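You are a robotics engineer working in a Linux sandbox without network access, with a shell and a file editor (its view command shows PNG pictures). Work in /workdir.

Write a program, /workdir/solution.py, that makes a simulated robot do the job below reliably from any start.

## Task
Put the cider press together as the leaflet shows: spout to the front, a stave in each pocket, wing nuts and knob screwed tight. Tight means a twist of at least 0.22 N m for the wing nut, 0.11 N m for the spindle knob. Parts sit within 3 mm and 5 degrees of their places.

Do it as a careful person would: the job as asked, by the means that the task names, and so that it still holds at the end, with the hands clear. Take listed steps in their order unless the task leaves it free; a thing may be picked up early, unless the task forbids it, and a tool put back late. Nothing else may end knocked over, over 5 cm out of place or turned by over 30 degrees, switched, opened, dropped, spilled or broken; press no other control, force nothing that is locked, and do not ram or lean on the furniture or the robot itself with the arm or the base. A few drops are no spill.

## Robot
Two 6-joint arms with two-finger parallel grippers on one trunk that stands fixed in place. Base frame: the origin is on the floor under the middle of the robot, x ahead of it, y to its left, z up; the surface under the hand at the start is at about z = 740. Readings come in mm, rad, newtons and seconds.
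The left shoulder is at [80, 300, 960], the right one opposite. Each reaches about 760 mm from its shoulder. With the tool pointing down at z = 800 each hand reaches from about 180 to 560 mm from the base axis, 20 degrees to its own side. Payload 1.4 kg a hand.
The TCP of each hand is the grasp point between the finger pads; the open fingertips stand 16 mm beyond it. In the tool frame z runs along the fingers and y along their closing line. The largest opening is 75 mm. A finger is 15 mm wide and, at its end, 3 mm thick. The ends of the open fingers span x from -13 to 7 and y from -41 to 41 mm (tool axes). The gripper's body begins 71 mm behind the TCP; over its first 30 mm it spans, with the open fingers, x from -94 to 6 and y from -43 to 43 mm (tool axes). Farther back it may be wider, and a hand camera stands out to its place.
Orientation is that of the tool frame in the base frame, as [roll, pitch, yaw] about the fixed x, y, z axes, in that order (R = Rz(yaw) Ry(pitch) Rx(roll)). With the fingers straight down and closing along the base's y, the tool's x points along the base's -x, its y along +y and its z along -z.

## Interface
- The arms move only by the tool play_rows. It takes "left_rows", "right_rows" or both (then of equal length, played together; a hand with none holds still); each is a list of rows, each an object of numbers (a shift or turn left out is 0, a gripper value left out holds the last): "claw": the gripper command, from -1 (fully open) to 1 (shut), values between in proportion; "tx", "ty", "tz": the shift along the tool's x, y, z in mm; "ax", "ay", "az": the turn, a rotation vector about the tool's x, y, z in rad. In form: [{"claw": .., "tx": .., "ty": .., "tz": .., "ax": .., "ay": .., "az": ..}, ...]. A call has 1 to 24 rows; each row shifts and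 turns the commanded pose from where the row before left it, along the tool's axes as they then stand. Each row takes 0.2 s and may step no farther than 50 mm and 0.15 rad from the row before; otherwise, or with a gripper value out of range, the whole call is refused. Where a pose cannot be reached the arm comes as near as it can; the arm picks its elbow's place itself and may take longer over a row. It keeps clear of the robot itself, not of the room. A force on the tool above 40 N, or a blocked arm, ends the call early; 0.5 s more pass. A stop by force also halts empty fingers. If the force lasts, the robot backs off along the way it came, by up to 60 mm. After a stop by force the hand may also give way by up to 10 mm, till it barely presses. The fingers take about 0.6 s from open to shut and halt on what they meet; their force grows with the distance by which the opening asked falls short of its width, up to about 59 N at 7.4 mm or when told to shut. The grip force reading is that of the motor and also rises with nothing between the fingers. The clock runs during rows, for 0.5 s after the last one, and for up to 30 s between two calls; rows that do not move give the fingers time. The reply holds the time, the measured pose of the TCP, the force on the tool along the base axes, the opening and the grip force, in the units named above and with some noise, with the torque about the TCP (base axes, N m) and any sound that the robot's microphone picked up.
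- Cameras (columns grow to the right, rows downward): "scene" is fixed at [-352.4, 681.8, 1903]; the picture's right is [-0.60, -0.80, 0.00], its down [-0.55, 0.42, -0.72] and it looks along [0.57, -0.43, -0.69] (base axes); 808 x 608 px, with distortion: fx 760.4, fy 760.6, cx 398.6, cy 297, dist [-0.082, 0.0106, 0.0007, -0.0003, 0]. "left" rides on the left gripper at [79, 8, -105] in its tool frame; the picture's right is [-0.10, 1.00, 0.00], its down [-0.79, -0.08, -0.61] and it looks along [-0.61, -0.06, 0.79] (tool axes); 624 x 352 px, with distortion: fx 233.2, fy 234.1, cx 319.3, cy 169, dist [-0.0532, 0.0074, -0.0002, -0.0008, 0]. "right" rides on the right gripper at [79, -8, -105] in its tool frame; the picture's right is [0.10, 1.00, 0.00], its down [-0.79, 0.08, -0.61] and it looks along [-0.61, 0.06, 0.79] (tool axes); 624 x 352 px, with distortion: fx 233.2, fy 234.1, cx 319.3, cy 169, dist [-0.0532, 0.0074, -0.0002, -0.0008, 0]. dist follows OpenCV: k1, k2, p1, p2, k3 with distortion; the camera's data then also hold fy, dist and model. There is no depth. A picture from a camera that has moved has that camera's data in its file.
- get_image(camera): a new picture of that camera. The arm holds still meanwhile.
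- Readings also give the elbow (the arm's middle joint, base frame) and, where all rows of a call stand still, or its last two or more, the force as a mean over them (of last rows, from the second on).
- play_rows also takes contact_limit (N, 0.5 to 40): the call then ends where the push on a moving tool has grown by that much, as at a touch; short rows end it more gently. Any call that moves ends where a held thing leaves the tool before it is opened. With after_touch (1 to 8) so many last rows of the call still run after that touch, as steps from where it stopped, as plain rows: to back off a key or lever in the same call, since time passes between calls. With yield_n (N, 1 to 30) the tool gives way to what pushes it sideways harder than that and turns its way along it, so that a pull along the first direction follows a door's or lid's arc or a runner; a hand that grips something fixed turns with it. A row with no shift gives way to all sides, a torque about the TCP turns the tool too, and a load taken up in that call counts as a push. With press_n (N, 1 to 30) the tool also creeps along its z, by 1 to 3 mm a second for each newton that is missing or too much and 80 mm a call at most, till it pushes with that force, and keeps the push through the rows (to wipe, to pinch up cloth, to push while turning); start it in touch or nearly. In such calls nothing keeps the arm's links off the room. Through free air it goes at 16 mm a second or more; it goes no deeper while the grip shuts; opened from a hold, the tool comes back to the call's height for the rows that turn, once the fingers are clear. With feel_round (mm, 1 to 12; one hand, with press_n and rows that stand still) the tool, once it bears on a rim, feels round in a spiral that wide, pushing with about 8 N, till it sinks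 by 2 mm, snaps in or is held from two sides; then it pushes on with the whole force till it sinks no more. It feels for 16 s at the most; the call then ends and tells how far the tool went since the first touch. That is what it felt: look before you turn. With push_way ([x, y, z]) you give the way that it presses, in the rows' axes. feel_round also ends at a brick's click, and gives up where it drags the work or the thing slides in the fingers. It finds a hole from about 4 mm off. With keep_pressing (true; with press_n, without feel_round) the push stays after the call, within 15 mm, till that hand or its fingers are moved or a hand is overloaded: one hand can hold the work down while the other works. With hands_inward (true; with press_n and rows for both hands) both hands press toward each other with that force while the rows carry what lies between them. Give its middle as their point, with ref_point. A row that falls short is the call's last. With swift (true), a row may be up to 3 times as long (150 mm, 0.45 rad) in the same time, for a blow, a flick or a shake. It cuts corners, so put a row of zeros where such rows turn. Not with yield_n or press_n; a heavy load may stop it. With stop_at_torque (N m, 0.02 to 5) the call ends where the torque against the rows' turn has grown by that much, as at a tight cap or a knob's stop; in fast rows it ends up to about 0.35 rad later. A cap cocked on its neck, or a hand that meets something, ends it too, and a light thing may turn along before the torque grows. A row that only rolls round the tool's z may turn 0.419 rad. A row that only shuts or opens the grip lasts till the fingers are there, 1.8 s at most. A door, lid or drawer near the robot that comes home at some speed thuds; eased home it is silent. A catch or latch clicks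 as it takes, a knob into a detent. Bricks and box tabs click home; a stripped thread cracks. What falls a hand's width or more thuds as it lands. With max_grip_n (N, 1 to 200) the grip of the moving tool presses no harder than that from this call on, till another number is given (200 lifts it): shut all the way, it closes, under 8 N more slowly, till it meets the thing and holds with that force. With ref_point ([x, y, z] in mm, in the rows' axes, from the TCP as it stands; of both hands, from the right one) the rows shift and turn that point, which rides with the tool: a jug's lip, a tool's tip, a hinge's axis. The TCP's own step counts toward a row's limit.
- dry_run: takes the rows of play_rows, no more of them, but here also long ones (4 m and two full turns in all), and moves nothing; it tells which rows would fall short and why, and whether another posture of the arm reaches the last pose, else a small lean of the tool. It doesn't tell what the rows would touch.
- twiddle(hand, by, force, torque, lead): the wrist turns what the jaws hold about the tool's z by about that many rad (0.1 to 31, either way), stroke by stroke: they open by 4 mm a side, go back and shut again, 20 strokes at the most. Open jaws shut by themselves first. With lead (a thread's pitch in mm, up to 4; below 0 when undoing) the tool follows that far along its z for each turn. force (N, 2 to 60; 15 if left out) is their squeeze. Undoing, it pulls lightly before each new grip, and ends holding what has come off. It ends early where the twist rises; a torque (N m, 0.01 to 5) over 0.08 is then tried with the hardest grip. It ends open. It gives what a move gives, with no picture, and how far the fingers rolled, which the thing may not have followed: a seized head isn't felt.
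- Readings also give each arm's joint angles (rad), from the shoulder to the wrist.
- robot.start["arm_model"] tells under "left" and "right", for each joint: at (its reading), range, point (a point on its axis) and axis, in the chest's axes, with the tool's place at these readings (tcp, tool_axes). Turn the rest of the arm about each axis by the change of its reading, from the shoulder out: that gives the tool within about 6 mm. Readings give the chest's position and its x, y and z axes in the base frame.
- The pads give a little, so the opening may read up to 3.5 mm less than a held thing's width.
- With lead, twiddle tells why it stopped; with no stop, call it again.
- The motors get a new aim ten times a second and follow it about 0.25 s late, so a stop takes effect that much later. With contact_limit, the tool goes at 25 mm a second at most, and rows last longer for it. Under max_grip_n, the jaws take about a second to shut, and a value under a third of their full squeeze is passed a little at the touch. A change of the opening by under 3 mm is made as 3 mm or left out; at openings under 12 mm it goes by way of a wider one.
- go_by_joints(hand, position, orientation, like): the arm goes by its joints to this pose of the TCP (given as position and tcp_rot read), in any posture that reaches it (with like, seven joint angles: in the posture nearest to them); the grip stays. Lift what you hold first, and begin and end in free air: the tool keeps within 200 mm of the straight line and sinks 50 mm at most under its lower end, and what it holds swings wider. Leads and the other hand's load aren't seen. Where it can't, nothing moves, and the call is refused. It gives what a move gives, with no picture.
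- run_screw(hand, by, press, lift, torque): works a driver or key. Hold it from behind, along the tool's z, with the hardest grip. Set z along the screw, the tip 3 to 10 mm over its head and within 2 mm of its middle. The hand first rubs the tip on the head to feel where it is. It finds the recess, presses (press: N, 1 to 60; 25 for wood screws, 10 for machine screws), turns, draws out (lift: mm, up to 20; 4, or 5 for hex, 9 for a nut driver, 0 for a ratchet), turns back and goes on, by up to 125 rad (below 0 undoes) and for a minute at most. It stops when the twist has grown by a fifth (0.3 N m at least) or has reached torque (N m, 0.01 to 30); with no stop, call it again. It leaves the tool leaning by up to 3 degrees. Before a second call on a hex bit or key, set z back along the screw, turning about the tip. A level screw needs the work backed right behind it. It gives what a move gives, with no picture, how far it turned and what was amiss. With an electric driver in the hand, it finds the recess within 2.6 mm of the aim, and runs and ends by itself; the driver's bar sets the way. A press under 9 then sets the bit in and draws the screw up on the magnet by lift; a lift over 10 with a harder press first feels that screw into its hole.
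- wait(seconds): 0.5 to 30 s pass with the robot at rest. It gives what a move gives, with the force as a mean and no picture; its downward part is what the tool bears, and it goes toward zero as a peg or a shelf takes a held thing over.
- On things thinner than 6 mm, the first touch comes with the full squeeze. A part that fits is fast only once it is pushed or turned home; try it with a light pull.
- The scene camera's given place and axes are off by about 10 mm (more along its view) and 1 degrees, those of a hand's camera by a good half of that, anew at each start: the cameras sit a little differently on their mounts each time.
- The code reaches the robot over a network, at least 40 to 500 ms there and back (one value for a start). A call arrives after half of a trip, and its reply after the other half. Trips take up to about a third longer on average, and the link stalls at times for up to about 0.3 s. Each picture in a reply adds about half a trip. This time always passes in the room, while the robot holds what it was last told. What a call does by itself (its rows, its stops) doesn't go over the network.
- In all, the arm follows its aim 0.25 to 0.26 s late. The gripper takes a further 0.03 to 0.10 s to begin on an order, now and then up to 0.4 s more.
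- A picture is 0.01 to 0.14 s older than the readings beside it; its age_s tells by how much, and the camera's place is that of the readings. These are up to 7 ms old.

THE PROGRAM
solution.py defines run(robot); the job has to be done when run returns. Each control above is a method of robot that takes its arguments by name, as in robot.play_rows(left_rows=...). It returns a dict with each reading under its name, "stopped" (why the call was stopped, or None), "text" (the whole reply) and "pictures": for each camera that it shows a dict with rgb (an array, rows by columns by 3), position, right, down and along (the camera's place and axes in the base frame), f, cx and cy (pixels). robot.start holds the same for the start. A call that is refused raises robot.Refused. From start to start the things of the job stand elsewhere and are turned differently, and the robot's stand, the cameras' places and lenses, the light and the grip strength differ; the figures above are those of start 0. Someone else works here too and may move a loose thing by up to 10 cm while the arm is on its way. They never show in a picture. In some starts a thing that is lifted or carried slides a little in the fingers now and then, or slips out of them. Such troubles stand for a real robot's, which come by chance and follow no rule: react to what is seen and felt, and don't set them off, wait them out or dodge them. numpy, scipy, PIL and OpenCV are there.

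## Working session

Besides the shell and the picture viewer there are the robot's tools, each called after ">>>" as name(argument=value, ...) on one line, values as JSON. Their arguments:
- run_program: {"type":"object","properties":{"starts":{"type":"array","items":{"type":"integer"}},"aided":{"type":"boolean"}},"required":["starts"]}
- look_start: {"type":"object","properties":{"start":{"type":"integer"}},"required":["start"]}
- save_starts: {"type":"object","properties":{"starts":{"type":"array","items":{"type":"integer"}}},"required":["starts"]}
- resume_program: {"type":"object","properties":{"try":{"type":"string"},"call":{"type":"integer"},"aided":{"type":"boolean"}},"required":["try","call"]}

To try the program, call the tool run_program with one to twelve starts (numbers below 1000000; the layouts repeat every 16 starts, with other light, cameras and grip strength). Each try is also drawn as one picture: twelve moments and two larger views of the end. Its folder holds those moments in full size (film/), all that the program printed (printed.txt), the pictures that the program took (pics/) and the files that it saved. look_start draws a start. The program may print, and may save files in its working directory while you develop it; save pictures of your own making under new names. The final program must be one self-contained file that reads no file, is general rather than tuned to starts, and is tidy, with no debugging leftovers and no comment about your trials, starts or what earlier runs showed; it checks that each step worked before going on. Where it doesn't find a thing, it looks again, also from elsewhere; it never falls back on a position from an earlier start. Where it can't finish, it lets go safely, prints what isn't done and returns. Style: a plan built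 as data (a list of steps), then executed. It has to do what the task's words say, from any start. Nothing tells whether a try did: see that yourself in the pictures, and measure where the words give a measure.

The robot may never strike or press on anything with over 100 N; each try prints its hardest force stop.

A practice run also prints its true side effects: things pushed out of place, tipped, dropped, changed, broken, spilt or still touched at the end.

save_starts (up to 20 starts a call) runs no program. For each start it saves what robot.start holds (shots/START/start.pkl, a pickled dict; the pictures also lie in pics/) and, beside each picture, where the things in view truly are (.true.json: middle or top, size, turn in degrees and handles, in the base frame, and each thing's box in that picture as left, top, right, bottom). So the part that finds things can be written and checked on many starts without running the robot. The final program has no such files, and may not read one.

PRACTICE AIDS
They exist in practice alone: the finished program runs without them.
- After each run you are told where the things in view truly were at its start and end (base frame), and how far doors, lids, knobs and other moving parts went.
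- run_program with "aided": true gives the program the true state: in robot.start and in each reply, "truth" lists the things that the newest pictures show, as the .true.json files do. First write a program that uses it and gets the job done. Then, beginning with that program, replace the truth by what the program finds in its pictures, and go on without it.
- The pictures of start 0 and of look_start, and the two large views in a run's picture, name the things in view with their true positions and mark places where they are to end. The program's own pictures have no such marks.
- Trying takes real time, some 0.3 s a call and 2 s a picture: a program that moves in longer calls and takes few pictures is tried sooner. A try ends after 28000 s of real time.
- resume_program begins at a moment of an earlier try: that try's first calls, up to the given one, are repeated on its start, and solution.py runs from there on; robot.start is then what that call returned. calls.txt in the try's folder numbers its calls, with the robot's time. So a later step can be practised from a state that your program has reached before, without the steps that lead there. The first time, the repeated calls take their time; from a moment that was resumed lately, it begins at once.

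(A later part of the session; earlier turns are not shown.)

```bash
cd /workdir; cat src/a_geom.py src/a_hue.py src/b_mesh.py src/c_hand.py src/e_parts.py src/m_steps.py
```

```text
"""Put the cider press together with two soft arms.

The arms are not where their readings say, so one Kalman filter holds the arms' errors, the cameras'
mounts and the pose of every part, and each picture updates it by fitting the parts' edges.  Grasps and
paths are searched for reach and clearance, and every step is checked before the next one begins.
Lengths are in mm, angles in rad.
"""
import collections
import functools
import itertools
import math

import cv2
import numpy as np
from scipy.sparse.csgraph import dijkstra
from scipy.spatial.transform import Rotation

# ---------------------------------------------------------------- poses

PI = math.pi
DEG = PI / 180
TABLE = 740.0
UP = np.array([0, 0, 1.0])
HANDS = ("left", "right")
SIDE = {"left": 1, "right": -1}
OTHER = {"left": "right", "right": "left"}


def frame(rot, pos):
    out = np.eye(4)
    out[:3, :3], out[:3, 3] = rot, pos
    return out


def shift(x=0.0, y=0.0, z=0.0):
    return frame(np.eye(3), (x, y, z))


def turn(axis, angle):
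    """A turn about the x, y or z axis (0, 1, 2); an array of angles gives an array of poses."""
    out, i, j = np.zeros(np.shape(angle) + (4, 4)), (axis + 1) % 3, (axis + 2) % 3
    out[..., axis, axis] = out[..., 3, 3] = 1
    out[..., i, i] = out[..., j, j] = np.cos(angle)
    out[..., j, i] = np.sin(angle)
    out[..., i, j] = -out[..., j, i]
    return out


def stand(x, y, z, yaw=0.0):
    return shift(x, y, z) @ turn(2, yaw)


def moved(poses, by):
    """Poses shifted along the base's axes."""
    out = np.array(poses)
    out[..., :3, 3] += by
    return out


def inv(pose):
    return frame(pose[:3, :3].T, -pose[:3, :3].T @ pose[:3, 3])


def apply(pose, points):
    """Points carried by a pose, or by each of an array of poses."""
    if pose.ndim > 2:
        return points @ pose[..., :3, :3].swapaxes(-1, -2) + pose[..., None, :3, 3]
    return np.asarray(points, float) @ pose[:3, :3].T + pose[:3, 3]


def step_of(six):
    """The pose that a shift and a rotation vector make."""
    return frame(cv2.Rodrigues(np.array(six[3:], float))[0], six[:3])


def six_of(pose):
    return np.r_[pose[:3, 3], Rotation.from_matrix(pose[:3, :3]).as_rotvec()]


def adjoint(pose):
    (x, y, z), rot, out = pose[:3, 3], pose[:3, :3], np.zeros((6, 6))
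    out[:3, :3] = out[3:, 3:] = rot
    out[:3, 3:] = np.array([[0, -z, y], [z, 0, -x], [-y, x, 0]]) @ rot
    return out


def blend(a, b, part):
    """The pose that part of the way from a to b."""
    return a @ step_of(six_of(inv(a) @ b) * part)


def gap(a, b):
    """Distance and angle between two poses."""
    six = six_of(inv(a) @ b)
    return length(six[:3]), length(six[3:])


def line(a, b, far, angle):
    """Poses after a on the straight way to b, no farther apart than that."""
    count = max(math.ceil(max(np.divide(gap(a, b), (far, angle)))), 1)
    return np.array([blend(a, b, (k + 1) / count) for k in range(count)])


def length(vector):
    return float(np.linalg.norm(vector))


def unit(vectors):
    return vectors / np.maximum(np.linalg.norm(vectors, axis=-1, keepdims=True), 1e-9)


def wrap(angle, period=2 * PI):
    return (angle + period / 2) % period - period / 2


def yaw_of(pose):
    return math.atan2(pose[1, 0] - pose[0, 1], pose[0, 0] + pose[1, 1])


def unturned(pose):
    return pose @ turn(2, -yaw_of(pose))


def lean_of(pose):
    return math.acos(min(1.0, max(-1.0, pose[2, 2])))


def degrees(first, last, step):
    return np.arange(first, last + step / 2, step) * DEG


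def spread(mm, deg):
    """Covariance of a pose from its standard deviations, each one number or three."""
    return np.diag(np.r_[np.broadcast_to(mm, 3), np.broadcast_to(deg, 3) * DEG] ** 2)


def tool_pose(point, heading=0.0, tilt=0.0):
    """The tool at a point, its closing line level, its fingers tilted from straight down toward the heading."""
    return stand(*point, heading) @ turn(1, PI - tilt)


# ---------------------------------------------------------------- the arms

JOINT_LOW = np.array([-2.58, -1.536, 0.035, -1.536, -1.536, -2.059])
JOINT_HIGH = np.array([2.58, 2.059, 3.054, 1.536, 1.536, 2.059])
JOINT_AXES = (2, 1, 1, 1, 0, 2)
JOINT_STEPS = (shift(), shift(20), shift(0, 0, 264), shift(-60, 0, 245), shift(0, 0, 74.05), shift())
WRIST_TO_TCP = np.array([44, 0, 166.3])
FOREARM, FOREARM_BEND = math.hypot(60, 245), math.atan2(60, 245)
# The elbow's angle at which the arm is as good as straight.
STRAIGHT = 0.37


def shoulder(hand):
    return np.array([60.0, 300.0 * SIDE[hand], 960.0])


def tool_read(reply, hand):
    return frame(Rotation.from_euler("xyz", reply[hand + "_tcp_rot"]).as_matrix(), reply[hand + "_position"])


def links(hand, joints):
    """The frames of the six links and of the tool."""
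    pose, out = shift(*shoulder(hand)), []
    for k, (axis, step) in enumerate(zip(JOINT_AXES, JOINT_STEPS)):
        pose = pose @ step @ turn(axis, joints[..., k])
        out.append(pose)
    return out + [pose @ shift(*WRIST_TO_TCP)]


def joints_for(hand, poses):
    """The joint angles that put the tool at a pose, or at each of many; too far off, the elbow comes out straight."""
    x, y, z = np.moveaxis(poses[..., :3, 3] - poses[..., :3, :3] @ WRIST_TO_TCP - shoulder(hand), -1, 0)
    swing = np.arctan2(y, x)
    rot = turn(2, -swing) @ poses
    pitch = (np.arctan2(rot[..., 0, 2], rot[..., 2, 2]) + 0.5) % (2 * PI) - 0.5
    out, up = np.hypot(x, y) - 20 - 74.05 * np.sin(pitch), z - 74.05 * np.cos(pitch)
    bend = np.arccos(np.clip((out * out + up * up - 264 ** 2 - FOREARM ** 2) / (2 * 264 * FOREARM), -1, 1))
    lift = np.arctan2(out, up) - np.arctan2(FOREARM * np.sin(bend), 264 + FOREARM * np.cos(bend))
    elbow = bend + FOREARM_BEND
    return np.stack([swing, lift, elbow, pitch - lift - elbow, np.arcsin(np.clip(-rot[..., 1, 2], -1, 1)),
                     np.arctan2(rot[..., 1, 0], rot[..., 1, 1])], -1)


def joint_room(joints):
    """How far the joints are from their ends and the elbow from straight."""
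    return np.minimum(np.minimum(joints - JOINT_LOW, JOINT_HIGH - joints).min(-1), 0.45 * (joints[..., 2] - STRAIGHT))


def wrist_lever(hand, joints, point):
    """The lever with which a weight at a point bends the wrist."""
    swing, lift, elbow = np.moveaxis(joints[..., :3], -1, 0)
    x, y, _ = point - shoulder(hand)
    wrist = 20 + 264 * np.sin(lift) + FOREARM * np.sin(lift + elbow - FOREARM_BEND)
    return np.abs(x * np.cos(swing) + y * np.sin(swing) - wrist)


def lengthwise(joints):
    """The part of a shift (3 by 3) that an arm cannot take up because it is nearly straight."""
    bend = joints[2] - FOREARM_BEND
    along = (turn(2, joints[0]) @ turn(1, joints[1] + bend / 2))[:3, 2]
    return np.outer(along, along) / (1 + (bend / 0.17) ** 2)


def joint_twists(frames):
    """The twist, in the base frame, that each joint gives the tool (6 by 6)."""
    axes = np.array([f[:3, axis] for f, axis in zip(frames, JOINT_AXES)])
    return np.c_[np.cross([f[:3, 3] for f in frames[:6]], axes), axes].T


def joint_torques(frames, point, force):
    """The torques (N m) that a force at a point of the tool's frame puts on the joints."""
    point = frames[-1][..., :3, :3] @ point + frames[-1][..., :3, 3]
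    return np.stack([(np.cross(point - f[..., :3, 3], force) * f[..., :3, axis]).sum(-1)
                     for f, axis in zip(frames, JOINT_AXES)], -1) / 1000
# ---------------------------------------------------------------- colours

# Each stuff's tints beside those of the table top: their mean, their scatter and their correlations.
COLOURS = {
    "table": ((-0.0, -0.0, 0.0), (0.01, 0.012, 0.11), (-0.06, -0.21, 0.21)),
    "paper": ((-0.023, 0.094, 0.226), (0.027, 0.027, 0.178), (-0.69, -0.52, 0.63)),
    "red": ((0.88, 0.043, -1.296), (0.224, 0.043, 0.509), (-0.18, -0.76, 0.24)),
    "green": ((-0.3, -0.121, -0.729), (0.071, 0.035, 0.166), (0.51, 0.11, 0.42)),
    "oak": ((0.245, -0.292, -0.451), (0.045, 0.064, 0.25), (-0.78, -0.52, 0.53)),
    "pine": ((0.126, -0.189, -0.335), (0.03, 0.044, 0.278), (-0.77, -0.54, 0.37)),
    "brass": ((0.162, -0.518, -0.469), (0.057, 0.217, 0.254), (-0.86, -0.66, 0.57)),
    "steel": ((-0.034, 0.083, -0.143), (0.028, 0.048, 0.246), (-0.82, -0.61, 0.78)),
    "black": ((-0.015, 0.065, -1.141), (0.026, 0.063, 0.241), (-0.7, -0.21, 0.14))}
STUFFS = tuple(COLOURS)
# Each stuff's hue and its scatter near an edge; the last entry, for mere marks, lets any hue pass.
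HUES = (np.array([mean[:2] for mean, _, _ in COLOURS.values()] + [(0, 0)]),
        np.array([dict(red=0.16, brass=0.16, steel=0.35, black=0.2).get(name, 0.08) for name in STUFFS] + [np.inf]))
ALIKE = {"oak": ("pine", 0.4), "pine": ("oak", 0.4), "steel": ("paper", 0.7), "paper": ("steel", 0.7),
         "brass": ("pine", 0.3), "black": ("steel", 0.3)}


def tints(rgb):
    """Red and blue against green, and brightness, as logarithms."""
    logs = np.log(np.asarray(rgb, np.float32) + 8)
    return np.stack([logs[..., 0] - logs[..., 1], logs[..., 2] - logs[..., 1], logs[..., 1]], -1)


def stuff_chances(tint):
    """For each stuff, how likely each pixel shows it."""
    like = {}
    for name, (mean, scatter, (a, b, c)) in COLOURS.items():
        root = np.linalg.cholesky(np.array([[1, a, b], [a, 1, c], [b, c, 1]]) * np.outer(scatter, scatter))
        white = np.linalg.inv(root)
        far = cv2.transform(cv2.transform(tint, np.c_[white, -white @ mean]) ** 2, np.ones((1, 3)))
        like[name] = (1 + far / 4) ** -3.5 / float(np.linalg.det(root))
    total = sum(like.values())
    return np.array([(like[name] + (like[ALIKE[name][0]] * ALIKE[name][1] if name in ALIKE else 0)) / total
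                     for name in STUFFS])
# ---------------------------------------------------------------- meshes


def prism(outline, low, high, stuff, pose=None):
    """A convex outline, counter-clockwise, drawn up from low to high."""
    n = len(outline)
    points = np.array([(x, y, z) for z in (low, high) for x, y in outline], float)
    faces = [list(range(n))[::-1], list(range(n, 2 * n))]
    faces += [[i, (i + 1) % n, n + (i + 1) % n, n + i] for i in range(n)]
    return (points if pose is None else apply(pose, points)), faces, stuff


def block(xs, ys, zs, stuff, pose=None):
    return prism([(xs[0], ys[0]), (xs[1], ys[0]), (xs[1], ys[1]), (xs[0], ys[1])], *zs, stuff, pose)


def lathe(profile, stuff, pose=None, n=32, hollow=False, notch=0.0):
    """A profile of (radius, z), from the foot up the outside, spun about z.

    A hollow one's profile is a closed loop; a notch leaves twice that angle open toward -x.
    """
    angles = np.linspace(-PI + notch, PI - notch, n, endpoint=notch > 0)
    points = np.array([(r * math.cos(a), r * math.sin(a), z) for r, z in profile for a in angles])
    m = len(profile)
    faces = [[k * n + i, k * n + (i + 1) % n, (k + 1) % m * n + (i + 1) % n, (k + 1) % m * n + i]
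             for k in range(m if hollow else m - 1) for i in range(n - 1 if notch else n)]
    if not hollow:
        faces += [list(range(n))[::-1], list(range((m - 1) * n, m * n))]
    if notch:
        faces += [[k * n for k in range(m)], [k * n + n - 1 for k in range(m)][::-1]]
    return (points if pose is None else apply(pose, points)), faces, stuff


def tube(inner, outer, low, high, stuff, pose=None, n=32, notch=0.0):
    return lathe([(inner, low), (outer, low), (outer, high), (inner, high)], stuff, pose, n, True, notch)


def polygon(sides, apothem, yaw=0.0):
    radius = apothem / math.cos(PI / sides)
    return [(radius * math.cos(a), radius * math.sin(a)) for a in yaw + (np.arange(sides) + 0.5) * 2 * PI / sides]


def circle(radius, pose, n=20):
    """The rim of a hole, as pairs of points."""
    rim = apply(pose, [(x, y, 0) for x, y in polygon(n, radius * (1 + math.cos(PI / n)) / 2)])
    return list(zip(rim, np.roll(rim, -1, 0)))


def box(xs, ys, zs):
    """A solid for clearances: its middle, its half sizes and no radius."""
    return np.r_[np.mean([xs, ys, zs], 1), np.ptp([xs, ys, zs], axis=1) / 2, -1]


def ring(inner, outer, low, high, y=0.0):
    """An upright ring as a solid: its middle, its half sizes and its mean radius.  Inner 0 makes it a rod."""
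    radius = (inner + outer) / 2 if inner else 0.0
    return np.array([0, y, (low + high) / 2, outer - radius, np.inf, (high - low) / 2, radius])


class Shape:
    """A mesh with its edges, marks drawn on it, and the boxes and rings that stand for it in clearances."""

    def __init__(self, pieces, marks=(), solids=()):
        self.pieces, self.marks, self.solids = pieces, marks, np.reshape(solids, (-1, 7))
        points, triangles, normals, sides, self.faces, self.stuffs, facing = [], [], [], {}, [], [], []
        made_of = [STUFFS.index(stuff) for own, _, stuff in pieces for _ in own] + [-1] * 2 * len(marks)
        for own, faces, stuff in pieces:
            first = len(points)
            points += list(own)
            for face in faces:
                corners = own[face]
                normal = unit(np.cross(corners, np.roll(corners, -1, 0)).sum(0))
                face = [first + i for i in face]
                for a, b in zip(face, face[1:] + face[:1]):
                    sides.setdefault((min(a, b), max(a, b)), []).append(normal)
                for b, c in zip(face[1:], face[2:]):
                    triangles.append((face[0], b, c))
                    normals.append(normal)
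                self.faces.append(np.array(face))
                self.stuffs.append(stuff)
                facing.append(np.r_[corners.mean(0), normal])
        for a, b in marks:
            sides[len(points), len(points) + 1] = [np.zeros(3)] * 2
            points += [a, b]
        self.points = np.array(points, float)
        self.triangles, self.normals = self.points[np.array(triangles, int).reshape(-1, 3)], np.reshape(normals, (-1, 3))
        self.face_middles, self.face_normals = np.split(np.reshape(facing, (-1, 6)), 2, 1)
        self.edges = np.array(list(sides))
        self.edge_stuffs = np.array(made_of)[self.edges[:, 0]]
        self.edge_normals = np.array([pair[:2] for pair in sides.values()])
        self.creased = (self.edge_normals[:, 0] * self.edge_normals[:, 1]).sum(1) < 0.8
        self.middle = (self.points.min(0) + self.points.max(0)) / 2
        self.radius = np.linalg.norm(self.points - self.middle, axis=1).max()

    @functools.lru_cache(None)
    def cloud(self, spacing=7):
        """Points all over the surface."""
        found = []
        for corners in self.triangles:
            n = math.ceil(np.linalg.norm(corners - np.roll(corners, 1, 0), axis=1).max() / spacing * 2)
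            found.append(np.array([(i, j, n - i - j) for i in range(n + 1) for j in range(n + 1 - i)]) @ corners / n)
        found = np.vstack(found)
        found = found[np.argsort(-np.linalg.norm(found - self.middle, axis=1))]
        return found[np.unique(np.floor(found / spacing), axis=0, return_index=True)[1]]

    def distances(self, points):
        """How far points in the shape's frame are from its solids; negative inside."""
< truncated 49 characters >:3]
        round_ = self.solids[:, 6] >= 0
        local[:, round_, 0] = np.hypot(local[:, round_, 0], local[:, round_, 1]) - self.solids[round_, 6]
        beyond = np.abs(local) - self.solids[:, 3:6]
        return (np.linalg.norm(np.maximum(beyond, 0), axis=2) + np.minimum(beyond.max(2), 0)).min(1)

    def outline(self, eye):
        """Which edges could show from a point, and the outward direction of those on the silhouette."""
        sight = eye - self.points[self.edges[:, 0]]
        facing = (self.edge_normals * sight[:, None]).sum(2) >= 0
        rim = facing[:, 0] != facing[:, 1]
        shown = np.flatnonzero(rim | (self.creased & facing[:, 0]))
        return shown, self.edge_normals[shown].sum(1) * rim[shown, None]

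    def hides(self, eye, points, slack=0.6):
        """Which points lie behind the shape's surface, seen from a point."""
        rays, out = points - eye, np.zeros(len(points), bool)
        far, way = np.linalg.norm(rays, axis=1), self.middle - eye
        rays = rays / far[:, None]
        along = np.clip(rays @ way, 0, far)
        near = np.flatnonzero(np.linalg.norm(rays * along[:, None] - way, axis=1) < self.radius)
        if len(near) and len(self.triangles):
            corners = self.triangles - eye
            depth = (corners[:, 0] * self.normals).sum(1)
            front = depth < 0
            corners, rays = corners[front], rays[near].astype(np.float32)
            inside = np.ones((len(near), len(corners)), bool)
            for k in range(3):
                inside &= rays @ unit(np.cross(corners[:, k], corners[:, k - 1])).T.astype(np.float32) >= -1e-7
            ray, face = np.nonzero(inside)
            behind = far[near][ray] * (rays[ray] * self.normals[front][face]).sum(1) - depth[front][face]
            out[near[ray[behind < -slack]]] = True
        return out
# ---------------------------------------------------------------- the gripper

# Lines that a hand's camera sees on its own open gripper (the right one; the left one is its mirror image).
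GRIPPER_LINES = (
    ((5.9, -40.6, 12.8), (6.5, -44.8, -13.3), (5.5, -61.2, -50.0), (3.8, -62.5, -67.6)),
    ((3.9, -37.8, 15.5), (-7.9, -37.3, 12.9), (-44.6, -39.35, -28.5)),
    ((5.8, 40.6, 12.9), (6.2, 44.8, -12.6), (6.3, 62.4, -54.7), (6.15, 62.45, -62.7), (-33.8, 61.9, -63.0)),
    ((3.4, 37.85, 15.8), (-7.6, 37.3, 13.3), (-56.2, 40.4, -40.8)),
    ((6.65, -27.1, -64.7), (6.6, -6.5, -64.65)), ((3.05, -2.15, -65.0), (5.65, -2.75, -74.3)),
    ((1.2, -63.0, -69.6), (-37.2, -63.1, -69.5)), ((6.15, 62.45, -62.7), (4.0, 44.4, -61.7)),
    ((-1.1, -0.9, -71.0), (-1.0, 17.5, -71.05)), ((6.4, -23.2, -81.15), (6.35, 22.2, -81.1)),
    ((6.35, -23.2, -77.75), (7.2, 22.4, -78.25)))
FULL_OPENING = 75.0
FINGERTIP = 16.0
# Fingers that close to less than this hold nothing.
EMPTY = 0.6


def gripper_wire(hand):
    wires = [np.array(wire) * (1, -SIDE[hand], 1) for wire in GRIPPER_LINES]
    return Shape([], [pair for wire in wires for pair in zip(wire, wire[1:])])


def camera_mount(hand):
    """Where a hand's camera is meant to sit in the tool's frame."""
    along = unit(np.array([-0.609, -0.0605 * SIDE[hand], 0.791]))
    right = unit(np.cross(along, (0, 0, 1.0)))
    return frame(np.c_[right, np.cross(along, right), along], (79, 7.8 * SIDE[hand], -105))


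def slab(sections, stuff):
    """A solid through level rectangles, each given as z, (x from, to), (y from, to)."""
    points = np.array([(xs[i], ys[j], z) for z, xs, ys in sections for i, j in ((0, 0), (1, 0), (1, 1), (0, 1))], float)
    last = 4 * len(sections) - 4
    faces = [[3, 2, 1, 0], [last, last + 1, last + 2, last + 3]]
    for k, i in itertools.product(range(0, last, 4), range(4)):
        a, b = k + i, k + (i + 1) % 4
        faces += [[a, b, b + 4], [a, b + 4, a + 4]]
    return points, faces, stuff


# A finger from root to tip: z, how far back it reaches in x, and its thickness.  Its front is at x = 6.3.
FINGER = ((-70, -93, 25.5), (-53, -93, 25), (-44, -62, 21), (-13, -31, 7.5), (13, -8, 3), (16, -4, 2.5))


@functools.lru_cache(None)
def gripper_shape(opening, grow=0.0):
    """The fingers, the body and the camera, grown all round by a margin."""
    pieces = [block((-94, 7 + grow), (-44 - grow, 44 + grow), (-101, -62 + grow), "black")]
    for sign in (-1, 1):
        pieces.append(slab([(z + grow * (z > 0), (back - grow, 6.3 + grow),
                             sorted((sign * (opening / 2 - grow), sign * (opening / 2 + thick + grow))))
                            for z, back, thick in FINGER], "black"))
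    solids = [box((-94, 7), (-44, 44), (-101, -62))]
    solids += [box((back, 6.3), (-opening / 2 - thick, opening / 2 + thick), (z, below[0]))
               for (z, back, thick), below in zip(FINGER, FINGER[1:])]
    return Shape(pieces, solids=solids)


def boxes(stuff, *ranges):
    return Shape([block(*r, stuff) for r in ranges], solids=[box(*r) for r in ranges])


GRIPPER_BODY = boxes("black", ((-94, 7), (-44, 44), (-101, -62)))
# The upper arm, the forearm, the wrist and the hand's stem with its camera, by the link that carries each.
LIMBS = {1: boxes("black", ((-36, 36), (-42, 42), (-36, 300))),
         2: boxes("black", ((-92, 36), (-38, 38), (-36, 70)), ((-88, -30), (-30, 30), (70, 275))),
         3: boxes("black", ((-80, 36), (-36, 36), (-32, 106))),
         5: boxes("black", ((-32, 32), (-32, 32), (20, 66)), ((32, 108), (-14, 14), (44, 66)),
                  ((106, 142), (-24, 24), (40, 76)))}
# The robot's own slab, its mast and the feet of its arms.
TRUNK = boxes("black", ((-100, 172), (-447, 447), (783, 860)), ((-85, 15), (-45, 45), (860, 1500)),
              ((20, 142), (238, 362), (860, 1010)), ((20, 142), (-362, -238), (860, 1010)))


@functools.lru_cache(None)
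def finger_points(opening):
    """Points on the outlines and faces of both fingers, dense toward the tips."""
    zs, backs, thicks = np.transpose(FINGER)
    points = []
    for z in (16, 14.5, 13, 10, 7, 3, -2, -7, -13, -20, -28, -36, -44, -53, -62, -70):
        back, thick = np.interp(z, zs, backs), np.interp(z, zs, thicks)
        front = np.interp(z, (13, 16), (6.3, 4))
        for x in np.linspace(back, front, math.ceil((front - back) / (4 if z > 0 else 10)) + 1):
            points += [(x, sign * (opening / 2 + y), z) for sign in (-1, 1) for y in (0, thick)]
    return np.array(points)
# ---------------------------------------------------------------- the parts

POST_Y, POST_TOP, BASE_TOP, YOKE_TOP, SPINDLE_TOP = 102.0, 215.7, 24.8, 43.6, 102.4
POCKET_ANGLES = degrees(0, 320, 40)


def base_shape():
    pieces, marks, solids = [block((-79.4, 79.4), (-127.2, 127.2), (0, 24.4), "oak")], [], []
    for side in (-1, 1):
        pieces.append(lathe([(7.9, 24.4), (7.9, 173.7), (5.9, 175.7), (4.8, 175.7), (4.8, POST_TOP)], "steel",
                            shift(0, side * POST_Y), 20))
        marks += [mark for x in (-64.1, 64.1) for mark in circle(4.5, shift(x, side * 111.5, 24.4), 10)]
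        solids += [ring(0, 8, 24, 176, side * POST_Y), ring(0, 5, 176, 216, side * POST_Y)]
    return Shape(pieces, marks, solids + [box((-80, 80), (-128, 128), (0, BASE_TOP))])


def pan_shape():
    """The spout points toward -x."""
    pieces = [tube(76.95, 79.95, 0, 23.3, "red", n=54, notch=8 / 77), prism(polygon(24, 77.5), 0.5, 3.2, "red"),
              prism(polygon(9, 50.3), 3.2, 21, "red"), block((-103.8, -77), (-11, 11), (0, 3.2), "red")]
    near, far = apply(turn(2, -20 * DEG), [(50.3, 16.45, 0), (61.3, 16.45, 0)])[:, :2]
    for angle in POCKET_ANGLES:
        pieces.append(block((61.5, 64.75), (-10.85, 10.85), (3.2, 21), "red", turn(2, angle)))
        pieces.append(prism([near, far, far * (1, -1), near * (1, -1)], 3.2, 21, "red", turn(2, angle + 20 * DEG)))
    pieces += [block((-16.9, 16.9), (77, 117.9), (11.7, 21), "red", turn(2, angle)) for angle in (0, PI)]
    pieces += [block((-103.8, -78), ys, (0, 14.8), "red") for ys in ((8, 11), (-11, -8))]
    marks = circle(9, shift(0, POST_Y, 21)) + circle(9, shift(0, -POST_Y, 21))
    return Shape(pieces, marks, [ring(77, 80, 0, 24), ring(0, 80, 0, 4), ring(0, 65, 0, 21),
                                 box((-17, 17), (80, 118), (12, 21)), box((-17, 17), (-118, -80), (12, 21)),
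                                 box((-104, -80), (-11, 11), (0, 15))])


def yoke_shape():
    pieces = [block((-16.8, 16.8), (-122, 122), (18.1, 43.6), "oak"), prism(polygon(6, 13.4, PI / 6), 43.6, 52, "brass"),
              lathe([(7.2, 0), (7.2, 77), (11, 77), (11, 79.5), (3.7, 79.5), (3.7, SPINDLE_TOP)], "steel", n=16),
              block((-4.8, 4.8), (-4.8, 4.8), (79.5, 93.2), "steel")]
    marks = [mark for y in (-POST_Y, POST_Y) for z in (18.1, 43.6) for mark in circle(5.5, shift(0, y, z), 14)]
    return Shape(pieces, marks, [box((-17, 17), (-122, 122), (18, 44)), ring(0, 14.5, 44, 52), ring(0, 7.2, 0, 77),
                                 ring(0, 11, 77, 79.5), ring(0, 5, 79, SPINDLE_TOP)])


def wheel_shape():
    pieces = [lathe([(48 + 5.75 * math.cos(a), 5.5 + 5.75 * math.sin(a)) for a in degrees(0, 330, 30)], "green",
                    n=40, hollow=True), tube(5.5 * 2 ** 0.5, 11.85 * 2 ** 0.5, 0, 13, "green", turn(2, PI / 4), 4)]
    pieces += [block((11.85, 48), (-3.5, 3.5), (2.2, 8.5), "green", turn(2, a)) for a in degrees(0, 270, 90)]
    return Shape(pieces, (), [ring(42.5, 53.5, 0, 11), box((-12, 12), (-12, 12), (0, 13)),
                              box((-45, 45), (-3.5, 3.5), (2, 8.5)), box((-3.5, 3.5), (-45, 45), (2, 8.5))])


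def nut_shape():
    wing = [(7.5, 0), (22.6, 12.8), (22, 21), (15, 21.8), (7.5, 9.4)]
    pieces = [prism(wing, -1.8, 1.8, "brass", turn(2, angle) @ turn(0, PI / 2)) for angle in (0, PI)]
    return Shape(pieces + [tube(5.25, 9.4, 0, 10, "brass", n=20)], (),
                 [ring(0, 9.4, 0, 10), box((9, 22.6), (-1.8, 1.8), (4, 22)), box((-22.6, -9), (-1.8, 1.8), (4, 22))])


def leaflet_shape():
    board = block((0, 3), (-205, 205), (0, 296), "paper", turn(1, 30 * DEG))
    steps = [box((0.577 * z, 185), (-207, 207), (z, z + 32)) for z in range(0, 256, 32)]
    return Shape([board, block((3, 185), (-205, 205), (0, 2), "paper")], (), steps)


SHAPES = {
    "base": base_shape(), "pan": pan_shape(), "yoke": yoke_shape(), "wheel": wheel_shape(), "nut": nut_shape(),
    "stave": Shape([block((-4.6, 4.6), (-15.6, 15.6), (0, 99.8), "oak")], (), [box((-5, 5), (-16, 16), (0, 100))]),
    "hoop": Shape([lathe([(64, 0), (67, 0), (67, 20.4), (53.3, 20.4), (53.3, 17.4), (64, 17.4)], "steel", n=54,
                         hollow=True)], (), [ring(64, 67, 0, 20.4), ring(53.3, 67, 17.4, 20.4)]),
    "plate": Shape([lathe([(47, 0), (47, 15.4), (14.8, 15.4), (14.8, 99.3)], "oak", n=36)],
                   circle(10.7, shift(0, 0, 99.3)), [ring(0, 47, 0, 16), ring(0, 15, 0, 100)]),
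    "washer": Shape([tube(5.5, 12.5, 0, 1.9, "steel", n=24)], (), [ring(0, 12.5, 0, 2)]),
    "knob": Shape([lathe([(13, 0)] + [(13 * math.cos(a), 13 + 9.5 * math.sin(a)) for a in degrees(0, 84, 14)],
                         "black", n=20)], (), [ring(0, 13, 0, 22.5)]),
    "rack": boxes("pine", ((-59.7, 59.7), (-84.8, 84.8), (0, 25.5))),
    "rest": boxes("pine", ((-17.8, 17.8), (-50, 50), (0, 5.4)), ((-15.9, 15.9), (22.2, 29.8), (5.4, 13.6)),
                  ((-15.9, 15.9), (-29.8, -22.2), (5.4, 13.6))),
    "cradle": boxes("pine", ((-23.8, 23.8), (-50.3, 50.3), (0, 5.4)), ((-23.8, 23.8), (50.3, 69.9), (0, 27.3)),
                    ((-23.8, 23.8), (-69.9, -50.3), (0, 27.3))),
    "leaflet": leaflet_shape()}

WEIGHTS = dict(pan=5.3, stave=0.22, hoop=2.8, plate=1.2, yoke=3.7, washer=0.06, nut=0.35, wheel=2.6, knob=0.15)
STAVES = tuple(f"stave {k + 1}" for k in range(9))
WASHERS, NUTS = ("washer 1", "washer 2"), ("nut 1", "nut 2")
PARTS = ("pan", *STAVES, "hoop", "plate", "yoke", *WASHERS, *NUTS, "wheel", "knob")
# What the rack and the washers' rest hold, and where.
CONTENTS = {
    "rack": dict(zip(STAVES, [stand(-33, y, 6, PI / 2) for y in range(-68, 69, 34)]
                     + [stand(33, y, 6, PI / 2) for y in range(-51, 52, 34)])),
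    "rest": dict(zip(WASHERS, (shift(0, -26, 14), shift(0, 26, 14))))}


def kind_of(name):
    return name.split()[0]


def shape_of(name):
    return SHAPES[kind_of(name)]
# ---------------------------------------------------------------- the plan

# A step puts a thing on another: the seats it may take, the yaws it may have there, how far above its seat it first
# meets what it goes onto or into, how far above the seat it may be let go, the twist it must take (N m), and the
# parts with some play that are then checked for being in the middle of it.
Step = collections.namedtuple("Step", "name on seats yaws entry drops torque trued", defaults=((0,), 0.0, ()))
YOKE_SEAT = 158.0
POCKETS = [turn(2, angle) @ shift(56, 0, 3.2) for angle in POCKET_ANGLES]
POSTS = [shift(0, side * POST_Y, YOKE_SEAT + YOKE_TOP) for side in (1, -1)]

PLAN = [
    Step("pan", "base", [shift(z=25.8)], [0], 178.2),
    *(Step("stave", "pan", POCKETS, ALONG, 17.8, (0, 4, 8, 12, 14)) for _ in POCKETS),
    Step("hoop", "pan", [shift(z=86)], ALL_ROUND, 17.4, (8, 11), trued=["hoop"]),
    Step("plate", "pan", [shift(z=21.8)], ALL_ROUND, 84.6, trued=["plate", "hoop"]),
    Step("yoke", "base", [shift(z=YOKE_SEAT)], ALONG, 39.6, trued=["hoop"]),
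    *(Step("washer", "base", POSTS, ALL_ROUND, 14.1, (5, 7, 9)) for _ in POSTS),
    *(Step("nut", "base", [post @ shift(z=2.5) for post in POSTS], ALL_ROUND, 11.6, (9,), 0.22, ["hoop"])
      for _ in POSTS),
    Step("wheel", "yoke", [shift(z=80)], degrees(0, 270, 90), 22.4, trued=["wheel"]),
    Step("knob", "yoke", [shift(z=93.7)], ALL_ROUND, 9.0, (6,), 0.11)]
HOVER = 9.0
# Nothing but care keeps these on the press's axis.
CENTRED = ("hoop", "plate")


def seat_places(step, seats):
    return [Place(step.on, seat @ stand(0, 0, drop, yaw), step.entry - drop + HOVER, drop, 0.8 * (step.torque > 0),
                  (drop - step.drops[0]) / 4, True) for seat in seats for yaw in step.yaws for drop in step.drops]


def on_axis(belief, pose):
    """A pose on the pan, shifted to midway between the pan's axis and the base's."""
    return moved(pose, (inv(belief.local["pan"]) / 2 - pose)[:3, 3] * LEVEL)


def pocket_order(belief, stave, step):
    """The order of the pockets, planned backward: the one that is easiest beside all the others comes last."""
    pan, left, order = belief.pose(step.on), list(step.seats), []
    while left:
        left.sort(key=lambda seat: (pan @ seat)[0, 3])
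        costs = []
        while len(costs) < len(left) and min(costs, default=np.inf) > 4:
            seat = left[len(costs)]
            standing = [(shape_of(stave), pan @ other) for other in left if other is not seat]
            found = Transfers(belief, stave, seat_places(step, [seat]), standing, without=STAVES).search()
            costs.append(found.cost if found else 100)
        order.insert(0, left.pop(int(np.argmin(costs))))
    return order
```

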